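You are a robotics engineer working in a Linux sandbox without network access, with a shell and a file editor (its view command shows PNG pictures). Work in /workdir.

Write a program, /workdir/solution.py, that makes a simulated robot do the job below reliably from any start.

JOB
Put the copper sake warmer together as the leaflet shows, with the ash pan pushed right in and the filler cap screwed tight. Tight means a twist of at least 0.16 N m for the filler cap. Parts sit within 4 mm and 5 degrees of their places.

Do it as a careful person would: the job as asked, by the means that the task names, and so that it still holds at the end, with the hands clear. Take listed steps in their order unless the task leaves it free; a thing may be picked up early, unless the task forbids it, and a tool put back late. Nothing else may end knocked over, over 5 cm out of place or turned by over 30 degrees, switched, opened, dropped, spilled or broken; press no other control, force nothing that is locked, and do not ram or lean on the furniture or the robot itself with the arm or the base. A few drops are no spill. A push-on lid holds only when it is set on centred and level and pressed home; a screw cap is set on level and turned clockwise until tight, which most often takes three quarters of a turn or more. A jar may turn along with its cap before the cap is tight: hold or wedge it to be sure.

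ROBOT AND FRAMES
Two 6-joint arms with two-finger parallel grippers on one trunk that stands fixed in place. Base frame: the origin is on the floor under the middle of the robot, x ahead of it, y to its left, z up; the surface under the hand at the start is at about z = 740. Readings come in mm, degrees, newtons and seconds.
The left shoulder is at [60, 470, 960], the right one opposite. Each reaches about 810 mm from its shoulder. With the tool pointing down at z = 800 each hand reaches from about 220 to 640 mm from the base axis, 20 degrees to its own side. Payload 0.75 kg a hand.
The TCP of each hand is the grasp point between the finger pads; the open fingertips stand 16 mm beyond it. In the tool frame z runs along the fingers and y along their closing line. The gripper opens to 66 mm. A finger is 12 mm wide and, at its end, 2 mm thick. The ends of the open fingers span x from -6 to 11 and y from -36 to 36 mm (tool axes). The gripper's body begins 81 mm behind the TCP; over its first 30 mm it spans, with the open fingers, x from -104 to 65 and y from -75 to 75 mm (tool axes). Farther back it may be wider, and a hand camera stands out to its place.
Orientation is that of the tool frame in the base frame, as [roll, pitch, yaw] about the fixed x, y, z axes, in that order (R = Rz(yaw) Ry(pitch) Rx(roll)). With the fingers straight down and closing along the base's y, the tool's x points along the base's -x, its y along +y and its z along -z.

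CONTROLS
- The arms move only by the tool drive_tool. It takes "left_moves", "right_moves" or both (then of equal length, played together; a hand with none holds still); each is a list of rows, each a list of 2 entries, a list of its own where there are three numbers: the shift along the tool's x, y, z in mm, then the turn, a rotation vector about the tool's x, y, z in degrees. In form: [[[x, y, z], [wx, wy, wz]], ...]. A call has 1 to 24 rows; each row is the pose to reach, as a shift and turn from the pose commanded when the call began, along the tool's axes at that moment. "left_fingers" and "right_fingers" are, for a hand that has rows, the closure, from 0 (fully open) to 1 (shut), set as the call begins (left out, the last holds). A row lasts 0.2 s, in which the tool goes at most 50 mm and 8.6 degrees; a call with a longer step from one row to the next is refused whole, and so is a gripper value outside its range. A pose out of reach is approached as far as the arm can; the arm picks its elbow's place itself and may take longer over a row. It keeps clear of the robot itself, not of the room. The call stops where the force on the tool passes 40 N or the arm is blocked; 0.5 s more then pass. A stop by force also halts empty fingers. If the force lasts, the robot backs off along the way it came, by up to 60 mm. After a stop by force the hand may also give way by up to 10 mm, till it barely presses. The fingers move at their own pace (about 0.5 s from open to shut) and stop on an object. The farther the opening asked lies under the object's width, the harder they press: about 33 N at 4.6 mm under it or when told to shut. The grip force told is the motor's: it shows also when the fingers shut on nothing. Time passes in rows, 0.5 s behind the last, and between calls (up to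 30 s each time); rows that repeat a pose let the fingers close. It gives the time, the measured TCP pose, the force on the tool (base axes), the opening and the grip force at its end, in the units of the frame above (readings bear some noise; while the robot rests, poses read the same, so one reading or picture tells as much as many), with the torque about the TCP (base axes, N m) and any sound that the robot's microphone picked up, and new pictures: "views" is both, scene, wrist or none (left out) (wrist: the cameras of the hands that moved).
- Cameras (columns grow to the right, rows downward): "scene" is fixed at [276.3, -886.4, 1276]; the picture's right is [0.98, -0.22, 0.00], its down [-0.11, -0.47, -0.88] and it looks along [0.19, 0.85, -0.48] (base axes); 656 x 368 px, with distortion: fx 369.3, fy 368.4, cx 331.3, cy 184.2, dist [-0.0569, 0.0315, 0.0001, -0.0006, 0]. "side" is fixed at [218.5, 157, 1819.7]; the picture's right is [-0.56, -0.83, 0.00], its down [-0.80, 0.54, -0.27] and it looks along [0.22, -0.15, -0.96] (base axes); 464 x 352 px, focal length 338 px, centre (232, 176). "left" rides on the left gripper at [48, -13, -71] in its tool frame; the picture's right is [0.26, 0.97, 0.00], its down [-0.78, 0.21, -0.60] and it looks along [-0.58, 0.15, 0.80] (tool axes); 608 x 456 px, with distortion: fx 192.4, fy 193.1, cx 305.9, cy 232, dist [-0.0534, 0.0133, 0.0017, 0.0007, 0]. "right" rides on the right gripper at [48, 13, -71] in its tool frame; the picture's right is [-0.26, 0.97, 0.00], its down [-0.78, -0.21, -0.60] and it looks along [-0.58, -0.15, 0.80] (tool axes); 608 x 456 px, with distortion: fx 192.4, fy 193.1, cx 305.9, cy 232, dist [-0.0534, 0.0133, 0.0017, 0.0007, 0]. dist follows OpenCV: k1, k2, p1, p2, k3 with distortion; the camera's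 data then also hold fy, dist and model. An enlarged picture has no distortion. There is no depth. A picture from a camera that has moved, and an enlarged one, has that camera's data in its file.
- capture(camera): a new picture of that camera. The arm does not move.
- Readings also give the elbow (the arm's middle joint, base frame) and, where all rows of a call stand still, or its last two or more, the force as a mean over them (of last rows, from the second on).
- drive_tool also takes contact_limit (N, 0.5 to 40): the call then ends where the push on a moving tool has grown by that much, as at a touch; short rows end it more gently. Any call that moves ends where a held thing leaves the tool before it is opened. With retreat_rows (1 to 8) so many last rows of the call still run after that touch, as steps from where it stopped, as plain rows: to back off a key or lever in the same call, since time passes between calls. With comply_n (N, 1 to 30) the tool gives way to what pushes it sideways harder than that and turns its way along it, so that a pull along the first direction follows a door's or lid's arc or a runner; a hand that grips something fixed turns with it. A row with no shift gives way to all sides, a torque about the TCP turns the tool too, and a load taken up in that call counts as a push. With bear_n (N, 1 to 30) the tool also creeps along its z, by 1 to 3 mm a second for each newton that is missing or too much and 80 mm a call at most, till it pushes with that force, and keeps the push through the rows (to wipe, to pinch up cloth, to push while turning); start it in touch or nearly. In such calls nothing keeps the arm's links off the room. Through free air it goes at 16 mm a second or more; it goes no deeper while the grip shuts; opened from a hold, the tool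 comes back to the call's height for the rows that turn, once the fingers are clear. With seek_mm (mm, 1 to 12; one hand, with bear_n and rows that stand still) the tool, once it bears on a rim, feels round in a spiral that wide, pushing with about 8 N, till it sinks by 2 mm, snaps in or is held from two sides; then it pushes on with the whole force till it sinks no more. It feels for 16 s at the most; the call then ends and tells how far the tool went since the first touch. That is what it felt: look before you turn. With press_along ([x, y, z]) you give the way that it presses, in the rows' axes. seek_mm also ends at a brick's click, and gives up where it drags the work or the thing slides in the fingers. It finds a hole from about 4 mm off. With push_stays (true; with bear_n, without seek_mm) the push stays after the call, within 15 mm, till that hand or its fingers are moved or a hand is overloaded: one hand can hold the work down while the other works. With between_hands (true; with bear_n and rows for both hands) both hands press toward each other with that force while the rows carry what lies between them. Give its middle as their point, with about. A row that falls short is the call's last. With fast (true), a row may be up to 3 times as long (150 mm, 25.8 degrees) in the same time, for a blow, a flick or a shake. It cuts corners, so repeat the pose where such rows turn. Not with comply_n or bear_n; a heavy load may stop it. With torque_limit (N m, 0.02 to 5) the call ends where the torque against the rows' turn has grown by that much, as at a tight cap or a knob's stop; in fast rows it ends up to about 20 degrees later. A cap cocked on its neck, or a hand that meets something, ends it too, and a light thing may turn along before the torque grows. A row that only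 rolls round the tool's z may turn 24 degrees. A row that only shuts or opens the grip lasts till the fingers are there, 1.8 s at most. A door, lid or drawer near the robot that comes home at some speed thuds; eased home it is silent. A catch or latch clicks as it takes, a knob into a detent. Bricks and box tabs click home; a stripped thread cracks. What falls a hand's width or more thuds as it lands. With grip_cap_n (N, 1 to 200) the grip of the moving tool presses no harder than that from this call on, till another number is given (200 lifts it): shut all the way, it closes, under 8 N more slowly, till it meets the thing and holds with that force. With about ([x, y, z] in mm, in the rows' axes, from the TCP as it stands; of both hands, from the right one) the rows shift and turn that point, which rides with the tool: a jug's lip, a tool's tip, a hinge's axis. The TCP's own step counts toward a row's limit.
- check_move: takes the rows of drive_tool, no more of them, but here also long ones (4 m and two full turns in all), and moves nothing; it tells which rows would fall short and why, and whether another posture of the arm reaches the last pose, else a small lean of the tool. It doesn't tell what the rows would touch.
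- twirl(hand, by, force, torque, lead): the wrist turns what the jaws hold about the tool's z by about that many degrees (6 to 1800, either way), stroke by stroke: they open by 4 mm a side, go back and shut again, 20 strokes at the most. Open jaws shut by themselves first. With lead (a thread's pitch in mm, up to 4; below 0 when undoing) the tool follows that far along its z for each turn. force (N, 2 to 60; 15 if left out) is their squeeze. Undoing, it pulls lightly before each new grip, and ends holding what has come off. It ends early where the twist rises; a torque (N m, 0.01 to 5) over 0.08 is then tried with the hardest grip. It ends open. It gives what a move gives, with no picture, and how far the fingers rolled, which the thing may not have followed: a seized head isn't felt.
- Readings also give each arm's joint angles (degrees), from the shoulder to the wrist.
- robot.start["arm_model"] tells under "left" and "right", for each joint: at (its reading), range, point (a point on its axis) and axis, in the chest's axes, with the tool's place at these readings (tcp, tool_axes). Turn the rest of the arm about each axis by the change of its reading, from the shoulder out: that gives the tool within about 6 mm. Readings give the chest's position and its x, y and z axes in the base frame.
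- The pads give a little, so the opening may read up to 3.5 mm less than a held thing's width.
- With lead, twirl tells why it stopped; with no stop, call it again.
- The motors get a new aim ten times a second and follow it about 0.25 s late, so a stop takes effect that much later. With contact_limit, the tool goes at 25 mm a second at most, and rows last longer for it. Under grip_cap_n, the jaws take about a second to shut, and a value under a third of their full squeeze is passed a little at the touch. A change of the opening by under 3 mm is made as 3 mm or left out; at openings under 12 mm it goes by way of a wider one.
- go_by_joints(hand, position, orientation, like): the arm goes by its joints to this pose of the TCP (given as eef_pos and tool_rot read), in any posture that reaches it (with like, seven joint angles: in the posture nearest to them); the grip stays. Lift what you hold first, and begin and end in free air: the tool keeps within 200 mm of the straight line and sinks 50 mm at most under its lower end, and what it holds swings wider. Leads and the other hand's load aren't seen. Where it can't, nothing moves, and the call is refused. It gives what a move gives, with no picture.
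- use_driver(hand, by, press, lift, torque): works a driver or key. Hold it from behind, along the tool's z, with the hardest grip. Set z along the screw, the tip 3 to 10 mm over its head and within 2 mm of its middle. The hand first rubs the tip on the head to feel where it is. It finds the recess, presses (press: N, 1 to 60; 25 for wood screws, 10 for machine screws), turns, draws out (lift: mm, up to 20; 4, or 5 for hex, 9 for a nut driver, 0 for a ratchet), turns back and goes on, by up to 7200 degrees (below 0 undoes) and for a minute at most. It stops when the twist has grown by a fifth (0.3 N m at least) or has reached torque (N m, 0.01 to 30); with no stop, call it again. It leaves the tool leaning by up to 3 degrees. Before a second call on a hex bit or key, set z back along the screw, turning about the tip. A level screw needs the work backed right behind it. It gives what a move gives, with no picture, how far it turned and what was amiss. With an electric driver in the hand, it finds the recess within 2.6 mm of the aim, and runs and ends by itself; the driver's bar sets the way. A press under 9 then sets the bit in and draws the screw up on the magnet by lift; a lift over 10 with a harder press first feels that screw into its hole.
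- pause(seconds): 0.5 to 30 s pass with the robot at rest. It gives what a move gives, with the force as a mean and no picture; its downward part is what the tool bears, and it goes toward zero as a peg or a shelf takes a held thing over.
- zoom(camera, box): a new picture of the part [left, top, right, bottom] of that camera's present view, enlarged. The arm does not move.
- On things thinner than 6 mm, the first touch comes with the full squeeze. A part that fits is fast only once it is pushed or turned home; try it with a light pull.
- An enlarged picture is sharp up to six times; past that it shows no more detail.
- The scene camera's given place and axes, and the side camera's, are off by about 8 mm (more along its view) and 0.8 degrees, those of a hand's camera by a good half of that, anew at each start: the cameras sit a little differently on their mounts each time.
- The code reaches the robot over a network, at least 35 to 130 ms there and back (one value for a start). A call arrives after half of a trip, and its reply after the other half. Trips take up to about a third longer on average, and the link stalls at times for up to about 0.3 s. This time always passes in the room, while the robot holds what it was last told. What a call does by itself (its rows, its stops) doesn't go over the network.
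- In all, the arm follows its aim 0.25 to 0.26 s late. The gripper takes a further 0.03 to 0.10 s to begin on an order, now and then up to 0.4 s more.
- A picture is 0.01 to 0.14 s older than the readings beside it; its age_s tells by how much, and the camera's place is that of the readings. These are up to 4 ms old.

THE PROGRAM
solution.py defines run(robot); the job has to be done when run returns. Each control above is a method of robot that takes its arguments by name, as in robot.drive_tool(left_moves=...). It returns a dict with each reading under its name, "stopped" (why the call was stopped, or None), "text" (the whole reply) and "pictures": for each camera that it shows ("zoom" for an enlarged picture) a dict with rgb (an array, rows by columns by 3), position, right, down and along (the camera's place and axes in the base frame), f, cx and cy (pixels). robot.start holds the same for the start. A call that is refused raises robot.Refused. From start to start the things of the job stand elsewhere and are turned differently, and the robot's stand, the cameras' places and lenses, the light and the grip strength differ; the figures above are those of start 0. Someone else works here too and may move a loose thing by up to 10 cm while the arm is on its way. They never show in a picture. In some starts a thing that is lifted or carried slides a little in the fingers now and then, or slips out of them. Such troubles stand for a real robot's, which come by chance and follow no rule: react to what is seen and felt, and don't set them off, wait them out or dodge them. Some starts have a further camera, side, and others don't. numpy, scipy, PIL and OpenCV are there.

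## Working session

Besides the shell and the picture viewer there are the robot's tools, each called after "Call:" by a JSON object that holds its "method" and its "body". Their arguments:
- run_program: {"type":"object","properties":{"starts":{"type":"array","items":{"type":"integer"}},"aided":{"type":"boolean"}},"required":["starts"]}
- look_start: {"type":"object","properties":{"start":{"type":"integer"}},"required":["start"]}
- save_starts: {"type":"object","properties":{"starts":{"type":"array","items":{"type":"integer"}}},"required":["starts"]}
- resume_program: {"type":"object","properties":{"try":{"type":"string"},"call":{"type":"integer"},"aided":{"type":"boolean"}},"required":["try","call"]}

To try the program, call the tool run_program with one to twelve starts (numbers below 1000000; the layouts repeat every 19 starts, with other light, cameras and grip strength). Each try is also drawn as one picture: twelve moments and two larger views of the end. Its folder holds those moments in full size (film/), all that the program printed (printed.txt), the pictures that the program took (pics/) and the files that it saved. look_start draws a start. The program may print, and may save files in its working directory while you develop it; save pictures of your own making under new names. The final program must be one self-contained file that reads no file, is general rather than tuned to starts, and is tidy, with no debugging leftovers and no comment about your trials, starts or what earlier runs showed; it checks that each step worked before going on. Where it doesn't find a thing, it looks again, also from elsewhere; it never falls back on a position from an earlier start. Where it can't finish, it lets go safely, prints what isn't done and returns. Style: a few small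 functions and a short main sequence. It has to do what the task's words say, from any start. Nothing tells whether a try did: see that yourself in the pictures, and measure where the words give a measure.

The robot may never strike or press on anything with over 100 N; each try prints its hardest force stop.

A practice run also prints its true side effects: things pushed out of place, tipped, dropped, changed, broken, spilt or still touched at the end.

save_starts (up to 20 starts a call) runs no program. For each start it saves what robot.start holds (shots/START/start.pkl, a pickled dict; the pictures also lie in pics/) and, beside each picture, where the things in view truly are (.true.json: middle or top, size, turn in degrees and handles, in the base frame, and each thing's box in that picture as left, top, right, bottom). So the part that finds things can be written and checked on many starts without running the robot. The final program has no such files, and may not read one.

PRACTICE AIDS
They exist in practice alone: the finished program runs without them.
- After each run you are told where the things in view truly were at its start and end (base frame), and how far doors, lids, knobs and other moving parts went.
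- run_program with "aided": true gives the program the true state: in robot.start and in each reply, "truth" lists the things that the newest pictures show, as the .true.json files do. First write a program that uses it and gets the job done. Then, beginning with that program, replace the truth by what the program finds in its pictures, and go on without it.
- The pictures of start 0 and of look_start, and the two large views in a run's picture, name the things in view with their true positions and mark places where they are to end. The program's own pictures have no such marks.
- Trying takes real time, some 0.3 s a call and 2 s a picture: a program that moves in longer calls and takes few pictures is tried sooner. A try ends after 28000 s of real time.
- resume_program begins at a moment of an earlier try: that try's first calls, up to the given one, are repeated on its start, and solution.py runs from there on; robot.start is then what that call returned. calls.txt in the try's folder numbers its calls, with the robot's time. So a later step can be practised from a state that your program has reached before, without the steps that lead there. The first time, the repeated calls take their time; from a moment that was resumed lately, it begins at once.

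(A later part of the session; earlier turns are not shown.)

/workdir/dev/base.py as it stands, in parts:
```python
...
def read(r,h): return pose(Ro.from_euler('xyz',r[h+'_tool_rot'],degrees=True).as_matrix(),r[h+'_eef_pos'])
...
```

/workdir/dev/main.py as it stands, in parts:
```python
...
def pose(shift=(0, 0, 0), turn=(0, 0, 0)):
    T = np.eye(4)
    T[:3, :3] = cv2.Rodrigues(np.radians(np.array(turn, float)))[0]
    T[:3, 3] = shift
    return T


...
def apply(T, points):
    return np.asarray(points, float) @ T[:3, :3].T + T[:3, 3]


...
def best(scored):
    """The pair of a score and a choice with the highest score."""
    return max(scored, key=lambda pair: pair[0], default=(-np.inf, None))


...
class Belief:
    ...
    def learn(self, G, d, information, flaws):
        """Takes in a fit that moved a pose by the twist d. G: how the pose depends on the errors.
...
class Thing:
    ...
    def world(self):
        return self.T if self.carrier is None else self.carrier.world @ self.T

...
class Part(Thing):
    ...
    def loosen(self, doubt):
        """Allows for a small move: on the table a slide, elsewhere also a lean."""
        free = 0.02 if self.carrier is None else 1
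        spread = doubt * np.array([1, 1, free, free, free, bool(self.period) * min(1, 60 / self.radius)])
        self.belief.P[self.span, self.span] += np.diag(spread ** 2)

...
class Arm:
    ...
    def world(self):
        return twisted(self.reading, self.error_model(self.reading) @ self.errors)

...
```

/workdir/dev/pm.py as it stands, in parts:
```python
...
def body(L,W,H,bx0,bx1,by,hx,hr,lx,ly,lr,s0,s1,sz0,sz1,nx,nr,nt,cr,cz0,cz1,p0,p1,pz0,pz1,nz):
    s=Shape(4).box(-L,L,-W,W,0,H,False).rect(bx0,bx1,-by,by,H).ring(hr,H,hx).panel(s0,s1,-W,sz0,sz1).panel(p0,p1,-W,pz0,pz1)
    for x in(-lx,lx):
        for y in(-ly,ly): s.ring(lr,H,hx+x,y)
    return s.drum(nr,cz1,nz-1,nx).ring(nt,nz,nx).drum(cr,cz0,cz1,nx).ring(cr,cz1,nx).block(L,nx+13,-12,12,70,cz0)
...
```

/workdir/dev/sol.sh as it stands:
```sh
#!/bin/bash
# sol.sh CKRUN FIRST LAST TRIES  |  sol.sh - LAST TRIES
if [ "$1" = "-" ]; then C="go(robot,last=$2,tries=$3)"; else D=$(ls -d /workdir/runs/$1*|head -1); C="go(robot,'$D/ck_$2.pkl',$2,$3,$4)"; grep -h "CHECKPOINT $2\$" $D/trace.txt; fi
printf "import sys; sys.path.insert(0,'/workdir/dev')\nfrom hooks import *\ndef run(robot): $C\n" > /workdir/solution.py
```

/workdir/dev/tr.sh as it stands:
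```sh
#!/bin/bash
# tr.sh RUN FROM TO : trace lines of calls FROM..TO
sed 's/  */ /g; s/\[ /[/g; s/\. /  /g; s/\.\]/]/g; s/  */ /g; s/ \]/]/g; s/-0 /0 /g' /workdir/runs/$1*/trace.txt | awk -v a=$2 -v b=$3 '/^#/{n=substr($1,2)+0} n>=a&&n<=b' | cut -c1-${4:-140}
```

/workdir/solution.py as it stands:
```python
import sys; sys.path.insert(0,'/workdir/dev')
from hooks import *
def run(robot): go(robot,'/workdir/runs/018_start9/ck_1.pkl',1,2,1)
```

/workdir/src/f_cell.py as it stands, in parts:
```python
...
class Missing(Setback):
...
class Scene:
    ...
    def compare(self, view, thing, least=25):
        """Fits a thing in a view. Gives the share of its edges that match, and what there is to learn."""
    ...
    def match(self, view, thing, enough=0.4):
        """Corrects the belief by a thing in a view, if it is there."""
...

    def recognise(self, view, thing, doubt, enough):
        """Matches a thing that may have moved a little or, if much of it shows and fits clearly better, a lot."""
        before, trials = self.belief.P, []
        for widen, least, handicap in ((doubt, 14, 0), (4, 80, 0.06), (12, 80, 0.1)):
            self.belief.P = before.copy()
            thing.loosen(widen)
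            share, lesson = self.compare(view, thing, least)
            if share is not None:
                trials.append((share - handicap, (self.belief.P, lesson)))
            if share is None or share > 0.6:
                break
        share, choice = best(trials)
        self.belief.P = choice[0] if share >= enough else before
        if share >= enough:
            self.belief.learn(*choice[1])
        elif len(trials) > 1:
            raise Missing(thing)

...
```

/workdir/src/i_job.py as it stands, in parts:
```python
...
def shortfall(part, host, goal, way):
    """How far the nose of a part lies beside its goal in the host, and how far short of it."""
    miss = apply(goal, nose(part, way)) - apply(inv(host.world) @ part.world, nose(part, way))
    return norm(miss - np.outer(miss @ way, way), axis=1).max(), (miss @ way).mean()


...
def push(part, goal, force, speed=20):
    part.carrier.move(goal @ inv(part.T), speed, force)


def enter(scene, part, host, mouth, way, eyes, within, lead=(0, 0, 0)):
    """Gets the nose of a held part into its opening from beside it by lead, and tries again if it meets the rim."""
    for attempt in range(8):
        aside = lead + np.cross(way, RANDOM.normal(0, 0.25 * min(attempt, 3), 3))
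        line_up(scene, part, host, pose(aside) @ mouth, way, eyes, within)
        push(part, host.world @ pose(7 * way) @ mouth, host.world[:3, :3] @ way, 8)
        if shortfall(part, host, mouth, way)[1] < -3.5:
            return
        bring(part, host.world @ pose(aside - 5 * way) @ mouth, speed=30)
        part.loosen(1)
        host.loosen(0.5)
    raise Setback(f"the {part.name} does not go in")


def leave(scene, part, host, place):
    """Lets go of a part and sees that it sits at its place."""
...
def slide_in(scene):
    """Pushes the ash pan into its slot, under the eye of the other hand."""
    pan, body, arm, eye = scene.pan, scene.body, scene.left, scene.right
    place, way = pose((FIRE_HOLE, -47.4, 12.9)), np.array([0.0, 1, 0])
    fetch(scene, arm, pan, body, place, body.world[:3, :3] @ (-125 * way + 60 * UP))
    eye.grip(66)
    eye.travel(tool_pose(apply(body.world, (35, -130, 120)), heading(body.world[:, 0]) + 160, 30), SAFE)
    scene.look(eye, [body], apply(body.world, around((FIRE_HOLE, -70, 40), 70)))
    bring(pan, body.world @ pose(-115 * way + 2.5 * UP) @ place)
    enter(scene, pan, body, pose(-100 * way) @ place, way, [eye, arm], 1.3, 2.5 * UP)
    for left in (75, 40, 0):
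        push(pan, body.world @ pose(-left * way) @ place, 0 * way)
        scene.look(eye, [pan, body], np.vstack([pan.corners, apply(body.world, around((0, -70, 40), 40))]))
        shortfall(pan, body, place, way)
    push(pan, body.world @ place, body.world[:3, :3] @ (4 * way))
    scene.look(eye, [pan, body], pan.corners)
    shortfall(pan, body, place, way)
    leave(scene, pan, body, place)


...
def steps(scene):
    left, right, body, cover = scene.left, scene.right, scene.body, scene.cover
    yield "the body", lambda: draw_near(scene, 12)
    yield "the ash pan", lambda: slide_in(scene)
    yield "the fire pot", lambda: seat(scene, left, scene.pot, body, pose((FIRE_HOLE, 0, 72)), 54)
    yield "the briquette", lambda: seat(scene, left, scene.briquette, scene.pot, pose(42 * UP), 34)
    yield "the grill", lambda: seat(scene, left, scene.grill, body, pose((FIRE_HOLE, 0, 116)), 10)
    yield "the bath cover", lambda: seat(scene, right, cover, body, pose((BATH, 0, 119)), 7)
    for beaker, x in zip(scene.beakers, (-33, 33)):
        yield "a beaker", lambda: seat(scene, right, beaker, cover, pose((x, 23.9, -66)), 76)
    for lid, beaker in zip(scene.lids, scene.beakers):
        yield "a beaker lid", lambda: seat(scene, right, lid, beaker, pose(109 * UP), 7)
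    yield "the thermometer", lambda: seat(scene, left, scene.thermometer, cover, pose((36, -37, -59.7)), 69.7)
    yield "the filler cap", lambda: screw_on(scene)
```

View /tmp/m.jpg

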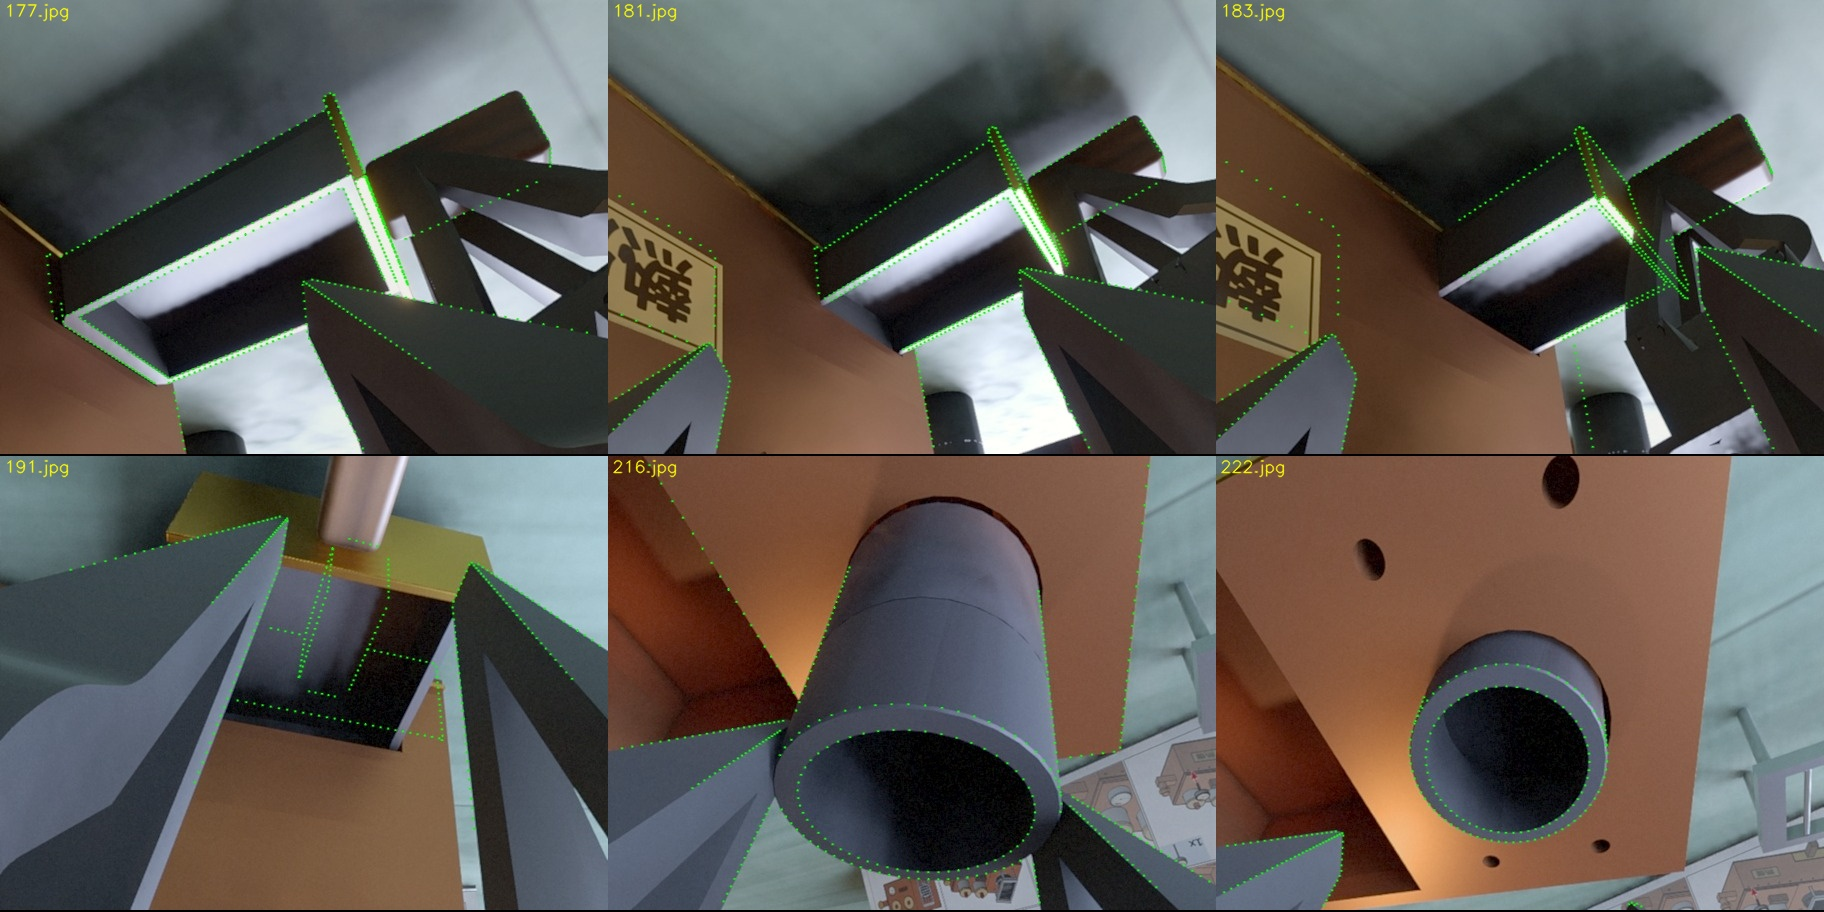

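```bash
cd /workdir; python3 - <<'E'
p='src/f_cell.py'; s=open(p).read()
a=s.index('    def recognise')
s=s[:a]+'''    def recognise(self, view, thing, doubt, enough, needed):
        """Matches a thing that may have moved a little or, if much of it shows and fits clearly better, a lot."""
        before, trials = self.belief.P, []
        for widen, least, handicap in ((doubt, 14, 0), (4, 65, 0.06), (12, 65, 0.1)):
            self.belief.P = before.copy()
            thing.loosen(widen)
            share, lesson = self.compare(view, thing, least)
            if share is not None:
                trials.append((share - handicap, (self.belief.P, lesson)))
                if share > 0.6:
                    break
        share, choice = best(trials)
        self.belief.P = choice[0] if share >= enough else before
        if share >= enough:
            self.belief.learn(*choice[1])
        elif needed or len(trials) > 1:
            raise Missing(thing)

    def look(self, arm, things, points, doubt=1.0, enough=0.4):
        """Corrects the belief by a close picture of some things; the first has to show, the others may be hidden."""
        view = arm.view(points)
        self.match(view, arm.fingers)
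        for thing in things:
            self.recognise(view, thing, doubt, enough, thing is things[0])
'''
open(p,'w').write(s)
p='src/i_job.py'; s=open(p).read()
s=s.replace("push(part, host.world @ pose(7 * way) @ mouth, host.world[:3, :3] @ way, 8)","push(part, host.world @ pose(4 * way) @ mouth, host.world[:3, :3] @ (2.5 * way), 8)")
a=s.index("    for left in (75, 40, 0):"); b=s.index("    leave(scene, pan, body, place)")
s=s[:a]+'''    force = 1
    while force < 12:
        scene.look(eye, [pan, body], np.vstack([pan.corners, apply(body.world, [(80, -70, 50), (-125, -70, TOP)])]), 0.5)
        left = shortfall(pan, body, place, way)[1]
        if left < 1 and force > 4:
            break
        step = np.clip(left, 0, 8 if left > 70 else 14)
        push(pan, body.world @ pose((step - left) * way) @ place, body.world[:3, :3] @ (force * way))
        force = force + 2 if left - shortfall(pan, body, place, way)[1] < 0.6 * step + 1 else max(1, force - 1)
'''+s[b:]
s=s.replace("pose((FIRE_HOLE, 0, 72)), 54","pose((FIRE_HOLE, 0, 66)), 60").replace("(FIRE_HOLE, -47.4, 12.9)","(FIRE_HOLE, -47.4, 13)")
open(p,'w').write(s)
E
dev/sol.sh 018 1 1 1
```

```text
#149 CHECKPOINT 1
```

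Call:
{"method": "resume_program", "body": {"try": "018_start9", "call": 149}}

```text
start 9: the program ran to its end; ended at 321 s after 57 calls; force stops 0; side effects: kd drawer is still touched; picture: runs/026_start9/film.png
truly, at the start (base frame, mm): copper warmer body middle [570.0, -40.0, 809.0], turned -89.0 degrees; ash pan middle [446.0, 184.0, 755.0], turned -87.0 degrees; iron fire pot middle [544.0, 289.0, 778.0], turned -88.0 degrees; charcoal briquette middle [418.0, 310.0, 763.0], turned -64.0 degrees; snack grill middle [643.0, 192.0, 772.0], turned -3.0 degrees; bath cover middle [504.0, -390.0, 757.0], turned -94.0 degrees; tin beaker middle [630.0, -258.0, 798.0], turned -92.0 degrees; beaker lid middle [368.0, -43.0, 754.0], turned -89.0 degrees; tin beaker middle [643.0, -327.0, 798.0], turned -97.0 degrees; beaker lid middle [453.0, -188.0, 754.0], turned -101.0 degrees; sake thermometer middle [629.0, 354.0, 786.0], turned -90.0 degrees; filler cap middle [421.0, 61.0, 749.0], turned -90.0 degrees
truly, at the end (base frame, mm): copper warmer body middle [469.0, -17.0, 809.0], turned -106.0 degrees; ash pan middle [429.0, 98.0, 768.0], turned -106.0 degrees; iron fire pot middle [544.0, 289.0, 778.0], turned -88.0 degrees; charcoal briquette middle [418.0, 310.0, 763.0], turned -64.0 degrees; snack grill middle [643.0, 192.0, 772.0], turned -3.0 degrees; bath cover middle [504.0, -390.0, 757.0], turned -94.0 degrees; tin beaker middle [630.0, -258.0, 798.0], turned -92.0 degrees; beaker lid middle [283.0, -98.0, 754.0], turned -89.0 degrees; tin beaker middle [643.0, -327.0, 798.0], turned -97.0 degrees; beaker lid middle [464.0, -239.0, 754.0], turned -101.0 degrees; sake thermometer middle [629.0, 354.0, 786.0],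 turned -90.0 degrees; filler cap middle [324.0, -159.0, 749.0], turned -105.0 degrees
setback 1 the body is not where it was
FAILED Missing('the body is not where it was')
```

```bash
cd /workdir; ls; ls src dev; wc -l src/*; dev/tr.sh 026 168 400 | tail -50; ls runs/026_start9/ov | tail -5
```

```text
dev
pics
runs
shots
solution.py
src
start0
truth19.pkl
dev:
D.pkl
__pycache__
base.py
build.py
c1.py
c2.py
calib.py
cases.py
d1.py
d2.py
dbg.py
dims.py
fg1.pkl
fg1.py
fg2.py
fg3.py
fr1.py
hooks.py
id1.pkl
id1.py
id2.py
jt.py
m1.pkl
m1.py
m2.pkl
m2.py
m3.py
m4.pkl
m4.py
main.py
models.py
mont.py
plot.py
pm.py
rec.py
rect.py
replay.py
s1.py
s2.py
s3.py
sol.sh
sv.py
t1.py
t2.py
t3.py
tr.sh
vis.py

src:
a_geometry.py
b_shapes.py
c_vision.py
d_belief.py
e_arm.py
f_cell.py
g_hands.py
h_body.py
i_job.py
   99 src/a_geometry.py
  161 src/b_shapes.py
  168 src/c_vision.py
   85 src/d_belief.py
  171 src/e_arm.py
  164 src/f_cell.py
  138 src/g_hands.py
   62 src/h_body.py
  130 src/i_job.py
 1178 total
#191 mv l [9 1 1] miss [-6.3 -1.7 -2.7 -0.1 0.3 0.4] F [-15 11 3] w15.4 
#191 off 4.2 short 89.1
#192 see r ash pan 0.60 n320 [-0.3 0.2 1.7 2.1 0.1 0.2]
#192 see r body 0.65 n251 [-0.3 0.1 0.3 0 0 0]
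#192 off 2.5 short 89.4
#193 mv l [9 1 3] miss [-1.3 -2.4 -1 -0.7 -0.1 0.4] F [-16 12 3] w15.4 
#193 off 2.3 short 82.0
#194 see r ash pan 0.64 n289 [0.1 0.1 1 0.8 0.2 -0.1]
#194 see r body 0.64 n251 [-0.3 0 0.2 0 0 0]
#194 off 3.2 short 82.0
#195 mv l [9 1 1] miss [-0.9 -3.3 -0.6 -0.5 -0.1 0.7] F [-15 12 5] w15.4 
#195 off 2.3 short 74.0
#196 see r ash pan 0.63 n279 [0.2 0.3 0.8 0.6 -0.2 -0.3]
#196 see r body 0.63 n252 [-0.1 0.1 0.2 0 0 0]
#196 off 3.2 short 73.9
#197 mv l [9 1 0] miss [-2.5 -3.1 0.2 -0.4 0.2 0.7] F [-15 12 8] w15.4 
#197 off 2.5 short 67.6
#198 see r ash pan 0.55/0.56/0.56 n298 [0.2 0 0.6 0.4 -0.1 -0.3]
#198 see r body 0.62 n252 [-0.2 0.1 0.2 0 0 -0]
#198 off 3.5 short 67.8
#199 mv l [15 0 -0] miss [-4.5 -3.2 0.7 -0.2 0.4 0.6] F [-17 13 8] w15.4 
#199 off 3.2 short 57.4
#200 see r ash pan 0.50/0.51/0.51 n323 [0.2 0.2 0.7 0.3 -0.1 -0.1]
#200 see r body 0.25/0.56/0.59 n264 [-7.4 1.2 0.1 0.1 0.2 -0.8]
#200 off 11.4 short 59.2
#201 mv l [17 9 -1] miss [-11.2 -8.4 1.1 -0.1 0.4 -0.4] F [-16 11 7] w15.4 
#201 off 12.1 short 53.7
#202 see r ash pan 0.49/0.49/0.49 n314 [0 0.2 0.8 0.3 0 -0.1]
#202 see r body 0.50/0.59/0.59 n249 [3.8 -0.2 0.1 0.1 0.2 0.7]
#202 off 8.2 short 52.7
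#203 mv l [15 2 -1] miss [-5.1 -5.8 0.8 -0.6 0.1 -0.1] F [-17 12 6] w15.4 
#203 off 7.5 short 42.1
#204 see r ash pan 0.48/0.48/0.48 n292 [0.2 0.3 0.5 0.1 0.1 -0.2]
#204 see r body 0.41/0.43/0.40 n241 [-0.2 0.2 0.1 0 0.1 -0]
#204 off 8.3 short 42.0
#205 mv l [15 3 -1] miss [-5.5 -6.4 1.3 -0.2 0.1 -0.4] F [-17 13 8] w15.4 
#205 off 8.7 short 31.7
#206 see r ash pan 0.49/0.49/0.49 n244 [-0.2 0 0.3 0.1 0 0.1]
#206 see r body 0.26/0.39/0.39 n214 NO
#206 SETBACK the body is not where it was
#206 File "/workdir/dev/main.py", line 848, in look
 self.recognise(view, thing, doubt, enough, thing is things[0])
 ~~~~~~~~~~~~~~^^^^^^^^^^^^^^^^^^^^^^^^^^^^^^^^^^^^^^^^^^^^^^^^
 File "/workdir/dev/hooks.py", line 36, in recognise
 try: r=_rec(s,v,t,*a,**k); ok=True; return r
 ~~~~^^^^^^^^^^^^^^
 File "/workdir/dev/main.py", line 841, in recognise
 raise Missing(thing)
main.Missing: the body is not where it was

198.jpg
200.jpg
202.jpg
204.jpg
206.jpg
```

```bash
cd /workdir; cat src/a_geometry.py src/b_shapes.py src/c_vision.py
```

```text
"""Puts the copper sake warmer together with two soft arms and their hand cameras.

Lengths are in mm and angles in degrees. A pose is a 4 x 4 matrix; a twist is a shift and a
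rotation vector. Every part is known by its edges. One Kalman filter holds the poses of the parts
together with the errors of the arms' readings, and each picture corrects both.
"""
import itertools
from collections import namedtuple

import cv2
import numpy as np
from numpy.linalg import inv, norm, solve
from scipy.spatial import ConvexHull
from scipy.spatial.transform import Rotation

TABLE = 740.0
UP = np.array([0.0, 0.0, 1.0])
RANDOM = np.random.default_rng(0)


class Setback(Exception):
    """Something did not go as it should."""


# ---------------------------------------------------------------- geometry

def pose(shift=(0, 0, 0), turn=(0, 0, 0)):
    T = np.eye(4)
    T[:3, :3] = cv2.Rodrigues(np.radians(np.array(turn, float)))[0]
    T[:3, 3] = shift
    return T


def rotvec(T):
    return Rotation.from_matrix(T[:3, :3]).as_rotvec(degrees=True)


def apply(T, points):
    return np.asarray(points, float) @ T[:3, :3].T + T[:3, 3]


def unit(v):
    return v / (norm(v, axis=-1, keepdims=True) + 1e-9)


def heading(v):
    return np.degrees(np.arctan2(v[1], v[0]))


def wrap(angle, period=360):
    return (angle + period / 2) % period - period / 2


def nudge(d):
    return pose(d[:3], d[3:])


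def gap(A, B):
    """The twist from A to B, in the axes of A."""
    D = inv(A) @ B
    return np.r_[D[:3, 3], rotvec(D)]


def twist(A, B):
    """The twist from A to B, in base axes."""
    return np.r_[B[:3, 3] - A[:3, 3], rotvec(B @ inv(A))]


def twisted(T, d):
    out = pose(turn=d[3:]) @ T
    out[:3, 3] = T[:3, 3] + d[:3]
    return out


def raised(T, height):
    return pose(UP * height) @ T


def adjoint(T):
    """Maps a twist in the frame T to the same motion in the frame above it."""
    R = T[:3, :3]
    return np.block([[R, np.radians(np.cross(T[:3, 3], R.T).T)], [0 * R, R]])


def around(point, reach):
    return point + reach * np.vstack([np.eye(3), -np.eye(3)])


def outside(points, point):
    """How far a point lies outside the convex outline of some points, seen from above."""
    hull = cv2.convexHull(points[:, :2].astype(np.float32))
    return -cv2.pointPolygonTest(hull, (float(point[0]), float(point[1])), True)


def best(scored):
    """The pair of a score and a choice with the highest score."""
    return max(scored, key=lambda pair: pair[0], default=(-np.inf, None))


# ---------------------------------------------------------------- shapes

class Shape:
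    """Edge points with their steps along the edge, round rods, and convex solids that hide things."""

    def __init__(self, step=2.5):
        self.step, self.solids = step, []
        self.edges, self.rods, self.corners = np.zeros((0, 6)), np.zeros((0, 7)), np.zeros((0, 3))

    def line(self, *points, r=0):
        for a, b in zip(np.array(points, float), np.array(points[1:], float)):
            n = int(norm(b - a) / self.step) + 1
            along = np.c_[a + (np.arange(n)[:, None] + 0.5) / n * (b - a), np.tile((b - a) / n, (n, 1))]
            if r:
                self.rods = np.vstack([self.rods, np.c_[along, np.full(n, r)]])
            else:
                self.edges = np.vstack([self.edges, along])
        return self

    def ring(self, r, z, x=0, y=0):
        a = np.linspace(0, 2 * np.pi, max(12, int(2 * np.pi * r / self.step)), endpoint=False)
        c, s = r * np.cos(a), r * np.sin(a)
        self.edges = np.vstack([self.edges, np.c_[x + c, y + s, z + 0 * a, -s * a[1], c * a[1], 0 * a]])
        return self

    def rect(self, x0, x1, y0, y1, z, r=0):
        return self.line((x0, y0, z), (x1, y0, z), (x1, y1, z), (x0, y1, z), (x0, y0, z), r=r)

    def panel(self, x0, x1, y, z0, z1):
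        return self.line((x0, y, z0), (x1, y, z0), (x1, y, z1), (x0, y, z1), (x0, y, z0))

    def solid(self, points):
        self.corners = np.vstack([self.corners, points])
        self.solids.append(np.unique(ConvexHull(points).equations.round(4), axis=0))
        return self

    def block(self, x0, x1, y0, y1, z0, z1):
        return self.solid(list(itertools.product((x0, x1), (y0, y1), (z0, z1))))

    def box(self, x0, x1, y0, y1, z0, z1, foot=True):
        for x, y in itertools.product((x0, x1), (y0, y1)):
            self.line((x, y, z0), (x, y, z1))
        if foot:
            self.rect(x0, x1, y0, y1, z0)
        return self.rect(x0, x1, y0, y1, z1).block(x0, x1, y0, y1, z0, z1)

    def rounded(self, x0, x1, y0, y1, z0, z1, r):
        x0, x1, y0, y1, z0, z1 = x0 + r, x1 - r, y0 + r, y1 - r, z0 + r, z1 - r
        for x, y in itertools.product((x0, x1), (y0, y1)):
            self.line((x, y, z0), (x, y, z1), r=r)
        self.rect(x0, x1, y0, y1, z0, r).rect(x0, x1, y0, y1, z1, r)
        return self.solid(np.vstack([around(corner, r) for corner in itertools.product((x0, x1), (y0, y1), (z0, z1))]))

    def drum(self, r, z0, z1, x=0, y=0):
        self.line((x, y, z0), (x, y, z1), r=r)
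        a = np.arange(20) * np.pi / 10
        return self.solid(np.vstack([np.c_[x + r * np.cos(a), y + r * np.sin(a), z + 0 * a] for z in (z0, z1)]))

    def outline(self, eye):
        """The edge points, with the rods' sides as they are seen from eye."""
        points, steps, r = self.rods[:, :3], self.rods[:, 3:6], self.rods[:, 6:]
        aside = np.cross(unit(steps), eye - points)
        lean = np.minimum(1, r / norm(aside, axis=1, keepdims=True))
        middle = points + r * lean * np.cross(unit(aside), unit(steps))
        sides = [np.c_[middle + side * r * np.sqrt(1 - lean ** 2) * unit(aside), steps] for side in (1, -1)]
        return np.vstack([self.edges, *sides])

    def distance(self, points):
        return np.min([(points @ planes[:, :3].T + planes[:, 3]).max(1) for planes in self.solids], 0)

    def hides(self, points, eye, margin):
        hidden = np.zeros(len(points), bool)
        for planes in self.solids:
            a = points @ planes[:, :3].T + planes[:, 3] - margin
            b = planes[:, :3] @ eye + planes[:, 3] - margin
            t = a / (a - b + 1e-12)
            enter = np.where(a > 0, np.where(b > 0, 2, t), 0).max(1)
            hidden |= enter < np.where((b > 0) & (a <= 0), t, 1).min(1)
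        return hidden


FIRE_HOLE, NECK, BATH, TOP = -72.0, 165.5, 52.1, 126.0
LEGS = list(itertools.product((-22, 22), (-50.1, 50.1)))


def body_shape():
    shape = Shape(4).box(-125.2, 125.2, -70, 70, 0, TOP, foot=False).rect(-12.4, 116.6, -62, 62, TOP)
    shape.ring(28.8, TOP, FIRE_HOLE).panel(-107.8, -36.4, -70, 11.4, 38.9).panel(19.2, 85, -70, 49.3, 85.5)
    for x, y in LEGS:
        shape.ring(3.6, TOP, FIRE_HOLE + x, y)
    shape.drum(10.5, TOP, 137, NECK).ring(9.4, 138.2, NECK).drum(15, 121, TOP, NECK).ring(15, TOP, NECK)
    return shape.block(125, NECK + 13, -12, 12, 70, 121)


def pan_shape():
    shape = Shape().rect(-32.1, 32.1, -19.2, 70.6, 24.6).panel(-31.8, 31.8, 77.3, 0, 24.6)
    for x, z in itertools.product((-35.4, 35.4), (0, 24.6)):
        shape.line((x, -22.6, z), (x, 74, z))
    plan = ((35.4, -22.6), (35.4, 74), (31.8, 77.3))
    shape.solid([(side * x, y, z) for side in (-1, 1) for x, y in plan for z in (0, 24.6)])
    return shape.box(-40, 40, -25.4, -22.6, 0, 30.8).rounded(-8, 8, -70, -25.4, 0, 24.1, 2.9)


def pot_shape():
    return Shape().drum(28, 1, 75.5).ring(28, 75.5).ring(23.3, 76).ring(28, 1)


def briquette_shape():
    return Shape().drum(22.1, 0, 45.7).ring(22.1, 45.7).ring(22.1, 0).ring(2.8, 45.7)


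def grill_shape():
    shape = Shape().box(-27, 27, -56, 56, 54, 64).rect(-19.1, 19.1, -45.1, 45.1, 64)
    for x, y in LEGS:
        shape.drum(2.75, 0.3, 54, x, y).ring(2.75, 0.3, x, y)
    return shape


def cover_shape():
    shape = Shape().box(-69, 69, -66.8, 66.8, 7, 10).box(-43.3, -1.7, -35.5, -22.1, 10, 33.2)
    return shape.ring(24.8, 10, -33, 23.9).ring(24.8, 10, 33, 23.9).ring(3, 10, 36, -37)


def beaker_shape():
    return Shape().drum(24, 1.5, 115.7).ring(24, 115.7).ring(21, 116).ring(24, 1.5)


def lid_shape():
    return Shape(2).drum(25, 7, 11).ring(25, 7).ring(25, 11).ring(23, 13).drum(7, 13, 27).ring(7, 13).ring(6, 29)


def thermometer_shape():
    return Shape(2).drum(18, 69.7, 82.6).ring(18, 69.7).ring(18, 82.6).ring(16.1, 84).drum(2.2, 0, 69.7)


def cap_shape():
    return Shape(2).drum(15.9, 1, 17).ring(15.9, 1).ring(15.9, 17).ring(13.9, 19)


def finger_shape(opening):
    shape = Shape(1.5)
    for side in (-1, 1):
        def at(x, y, z):
            return x, side * (opening / 2 + y), z
        shape.line(at(-15.9, 3.5, -24.6), at(-2.8, 0, 16.4), at(7.3, 0, 16.4), at(16.1, 3.1, -24.6))
        shape.line(at(7.3, 1.1, 16.4), at(16.4, 17.3, -24.6))
        section = ((7.2, 16.3, 0.1, 1), (-2.7, 16.3, 0.1, 1), (19, -39, 4.4, 22.5), (-20, -39, 4.9, 22.5))
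        shape.solid([at(x, y, z) for x, z, inner, outer in section for y in (inner, outer)])
        shape.solid([at(x, y, z) for x in (-25, 25) for y in (6, 32) for z in (-85, -42)])
    return shape


def hand_points(opening):
    """Points on the outside of the fingers, the gripper's body and the camera."""
    fingers = [(2 + x * (5 + 0.27 * back), side * (opening / 2 + y * (1 + 0.4 * back)), 16 - back)
               for back, x, y, side in itertools.product(range(0, 70, 11), (-1, 1), (0, 1), (-1, 1))]
    return np.array([*fingers, *itertools.product((-28, 0, 28), range(-75, 76, 25), [-81]),
                     *itertools.product((45, 68), (-25, 0, 25), (-68, -95)),
                     *itertools.product((-104, -65), (-30, 0, 30), [-100])])


# ---------------------------------------------------------------- pictures

class View:
    """An undistorted picture, with the arm's reading at that moment."""

    def __init__(self, picture, arm):
        self.rgb, self.f, self.centre = picture["rgb"], picture["f"], np.array([picture["cx"], picture["cy"]])
        self.size = np.array(self.rgb.shape[1::-1])
        self.tone = cv2.GaussianBlur(np.log(self.rgb.astype(np.float32) + 25), (0, 0), 0.8)
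        self.arm, self.reading, self.fields = arm, arm.latest, {}
        self.T = arm.camera.world

    def pixels(self, points):
        return points[..., :2] / np.maximum(points[..., 2:], 1) * self.f + self.centre

    def contains(self, points):
        pixels = self.pixels(points)
        return (points[..., 2] > 15) & (pixels > 3).all(-1) & (pixels < self.size - 4).all(-1)

    def shows(self, points):
        """Whether points of the base frame lie in the picture, short of the fingers."""
        points = apply(inv(self.T), points)
        return self.contains(points) & (points[..., 1] < -0.1 * points[..., 2])

    def field(self, blur):
        if blur not in self.fields:
            self.fields[blur] = edge_field(self.tone, blur)
        return self.fields[blur]

    def linearise(self, edges, T):
        """The pixels of edge points, the normals and weights there, and the pixels' change with a twist of T."""
        points = apply(T, edges[:, :3])
        slope = np.concatenate([np.tile(np.eye(2), (len(points), 1, 1)), -points[:, :2, None] / points[:, 2:, None]], 2)
        slope = slope * self.f / points[:, 2:, None] @ T[:3, :3]
        tangents = (slope @ edges[:, 3:, None])[..., 0]
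        change = np.concatenate([slope, np.radians(np.cross(edges[:, None, :3], slope))], 2)
        return self.pixels(points), unit(tangents[:, ::-1] * [1, -1]), np.minimum(1, norm(tangents, axis=1) / 5), change


def sample(image, pixels):
    return cv2.remap(image, pixels.astype(np.float32), None, cv2.INTER_LINEAR, borderMode=cv2.BORDER_REPLICATE)


def doubled(normals):
    """Directions with their angle doubled, so that opposite ones count alike."""
    return np.stack([normals[..., 0] ** 2 - normals[..., 1] ** 2, 2 * normals[..., 0] * normals[..., 1]], -1)


def edge_field(tone, blur):
    smooth = cv2.GaussianBlur(tone, (0, 0), blur)
    gradient = np.stack([cv2.Sobel(smooth, -1, 1, 0), cv2.Sobel(smooth, -1, 0, 1)], -1) / 8
    return doubled(gradient).sum(2) / ((gradient ** 2).sum((2, 3))[..., None] + 0.0015 / blur ** 1.5)


def visible(view, shape, T, screens):
    """The edge points of a shape at T, in the camera's frame, that none of the screens hides."""
    eye = inv(T)[:3, 3]
    edges = shape.outline(eye)
    edges = edges[view.contains(apply(T, edges[:, :3]))]
    edges = edges[~shape.hides(edges[:, :3], eye, -0.15)]
    for screen, back in screens:
        edges = edges[~screen.hides(apply(back @ T, edges[:, :3]), back[:3, 3], 1.5)]
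    return edges


def guesses(view, edges, T, spread, count):
    """Twists of T, drawn from the covariance spread, at which the edges lie best on the picture's."""
    pixels, normals, weights, change = view.linearise(edges[::len(edges) // 150 + 1], T)
    scatter = np.linalg.cholesky(spread + 1e-9 * np.eye(6))
    change = change @ scatter
    blurred = np.sqrt((change ** 2).sum((1, 2)).mean())
    leaders = np.zeros((1, 6))
    for width in (1.2, 0.4, 0.15):
        drawn = np.vstack([leaders, np.resize(leaders, (1500, 6)) + RANDOM.normal(0, width, (1500, 6))])
        field = view.field(int(np.clip(blurred * width / 7, 1, 4)))
        found = sample(field, pixels + (drawn @ change.reshape(-1, 6).T).reshape(len(drawn), -1, 2))
        merit = np.einsum("ijk,jk->i", found, doubled(normals) * weights[:, None]) / weights.sum() - 0.002 * (drawn ** 2).sum(1)
        leaders = drawn[np.argsort(-merit)[:300]]
        across = leaders @ np.einsum("ij,ijk->ki", normals, change)
        kept = [0]
        for k in range(len(leaders)):
            if len(kept) < 15 and abs(across[kept] - across[k]).mean(1).min() > 2:
                kept.append(k)
        leaders = leaders[kept]
    return leaders[:count] @ scatter.T


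def edge_peaks(view, pixels, normals, reach):
    """Places and strengths of the picture's edges along each normal."""
    steps = np.arange(-reach - 2, reach + 3)[:, None] * normals[:, None] + pixels[:, None]
    aside = normals[:, None, ::-1] * [1, -1]
    left, right = (sum(sample(view.tone, steps + side * k * aside) for k in (0.7, 2.3)) / 2 for side in (-1, 1))
    slope = norm((left + right)[:, 2:] - (left + right)[:, :-2], axis=2) / 4
    slant = norm(left - right, axis=2)[:, 2:-2] / 3
    a, b, c = slope[:, :-2], slope[:, 1:-1], slope[:, 2:]
    peak = (b >= a) & (b > c)
    places = np.arange(-reach, reach + 1) + peak * 0.5 * (a - c) / np.minimum(a - 2 * b + c, -1e-9)
    return places, peak * b ** 2 / (b ** 2 + 0.02 ** 2 + 5 * slant ** 2)


def fit(view, edges, T, prior, spread, scales):
    """Pulls the edges onto the picture's. Gives the pose, the share that matches, and the information won."""
    stiffness = inv(spread + 1e-9 * np.eye(6))
    fine = max(0.7, 0.25 * view.f / np.median(apply(T, edges[:, :3])[:, 2]))
    for scale in np.array(scales) * fine:
        pixels, normals, weights, change = view.linearise(edges, T)
        places, strengths = edge_peaks(view, pixels, normals, int(2.5 * scale) + 2)
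        J, d, pull = np.einsum("ij,ijk->ik", normals, change), np.zeros(6), stiffness @ gap(T, prior)
        for _ in range(4):
            miss = places - (J @ d)[:, None]
            near = strengths * np.exp(-0.5 * (miss / scale) ** 2)
            weighted = J.T * weights / (near.sum(1) + 0.25) / (3 * scale ** 2)
            information = weighted * near.sum(1) @ J
            d = solve(stiffness + information, pull + weighted @ (near * places).sum(1))
        T = T @ nudge(d)
    matched = (strengths * np.exp(-0.5 * (miss / (1.4 * fine)) ** 2)).max(1)
    facing = weights[:, None] * (1.1 + doubled(normals) @ unit(np.array([[1, 0], [1, 1], [0, 1], [-1, 1]])).T)
    facing = np.c_[facing, 2.2 * weights[:, None] - facing]
    return T, (np.average(matched, weights=weights) + (matched @ facing / facing.sum(0)).min()) / 2, information


def best_fit(view, shape, prior, spread, screens, least=25):
    """The best of several fits round the prior, or None if too few of the shape's edge points are in view."""
    edges = visible(view, shape, prior, screens)
    if len(edges) < least:
        return None
    scales = np.minimum((3, 2, 1.3, 1), 1 + np.sqrt(np.trace(spread[:3, :3])) / 2)
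    fits = [fit(view, edges, prior @ nudge(d), prior, spread, scales) for d in guesses(view, edges, prior, spread, 4)]
    stiffness = inv(spread + 1e-9 * np.eye(6))
    T = max(fits, key=lambda f: f[1] - 0.002 * gap(prior, f[0]) @ stiffness @ gap(prior, f[0]))[0]
    edges = visible(view, shape, T, screens)
    return fit(view, edges, T, prior, spread, (1.3, 1, 1)) if len(edges) >= least else None


def top_view(views, height, corner, size, blur):
    """The views' edges laid onto a level plane, in cells of 2 mm."""
    x, y = np.meshgrid(*(corner[k] + 2.0 * np.arange(size[k]) for k in (0, 1)))
    grid = np.stack([x, y, 0 * x + height], -1)
    total, count = 0, 0
    for view in views:
        points = apply(inv(view.T), grid)
        weight = view.shows(grid) * np.minimum(1, view.f / 0.7 / np.maximum(points[..., 2], 1)) ** 2
        total = total + weight[..., None] * edge_field(sample(view.tone, view.pixels(points)), blur)
        count = count + weight[..., None]
    return (total / (count + 0.5)).astype(np.float32)


def spots(views, part, corner, size, blur=1):
    """Poses on the table where the part's top edges show in the views, the best first."""
    field = top_view(views, TABLE + part.foot + part.level, corner, size, blur)
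    edges = part.shape.edges[abs(part.shape.edges[:, 2] - part.level) < 3.5]
    half = int(norm(edges[:, :2], axis=1).max() / 2) + 2
    yaws = np.arange(0, part.period, 120 * blur / half) if part.period else [0]
    merit, turn = np.full(field.shape[:2], -1.0), np.zeros(field.shape[:2])
    for yaw in yaws:
        R = pose(turn=UP * yaw)[:2, :2]
        columns, rows = (edges[:, :2] @ R.T / 2 + half).round().astype(int).T
        kernel = np.zeros((2 * half + 1, 2 * half + 1, 2), np.float32)
        np.add.at(kernel, (rows, columns), -doubled(unit(edges[:, 3:])[:, :2] @ R.T) / len(edges))
        score = sum(cv2.filter2D(field[..., k], -1, kernel[..., k], borderType=cv2.BORDER_CONSTANT) for k in (0, 1))
        turn[score > merit] = yaw
        merit = np.maximum(merit, score)
    rows, columns = np.nonzero(merit == cv2.dilate(merit, np.ones((9, 9))))
    order = np.argsort(-merit[rows, columns])[:25]
    return [(merit[r, c], pose((corner[0] + 2 * c, corner[1] + 2 * r, TABLE + part.foot), UP * turn[r, c]))
            for r, c in zip(rows[order], columns[order])]
```

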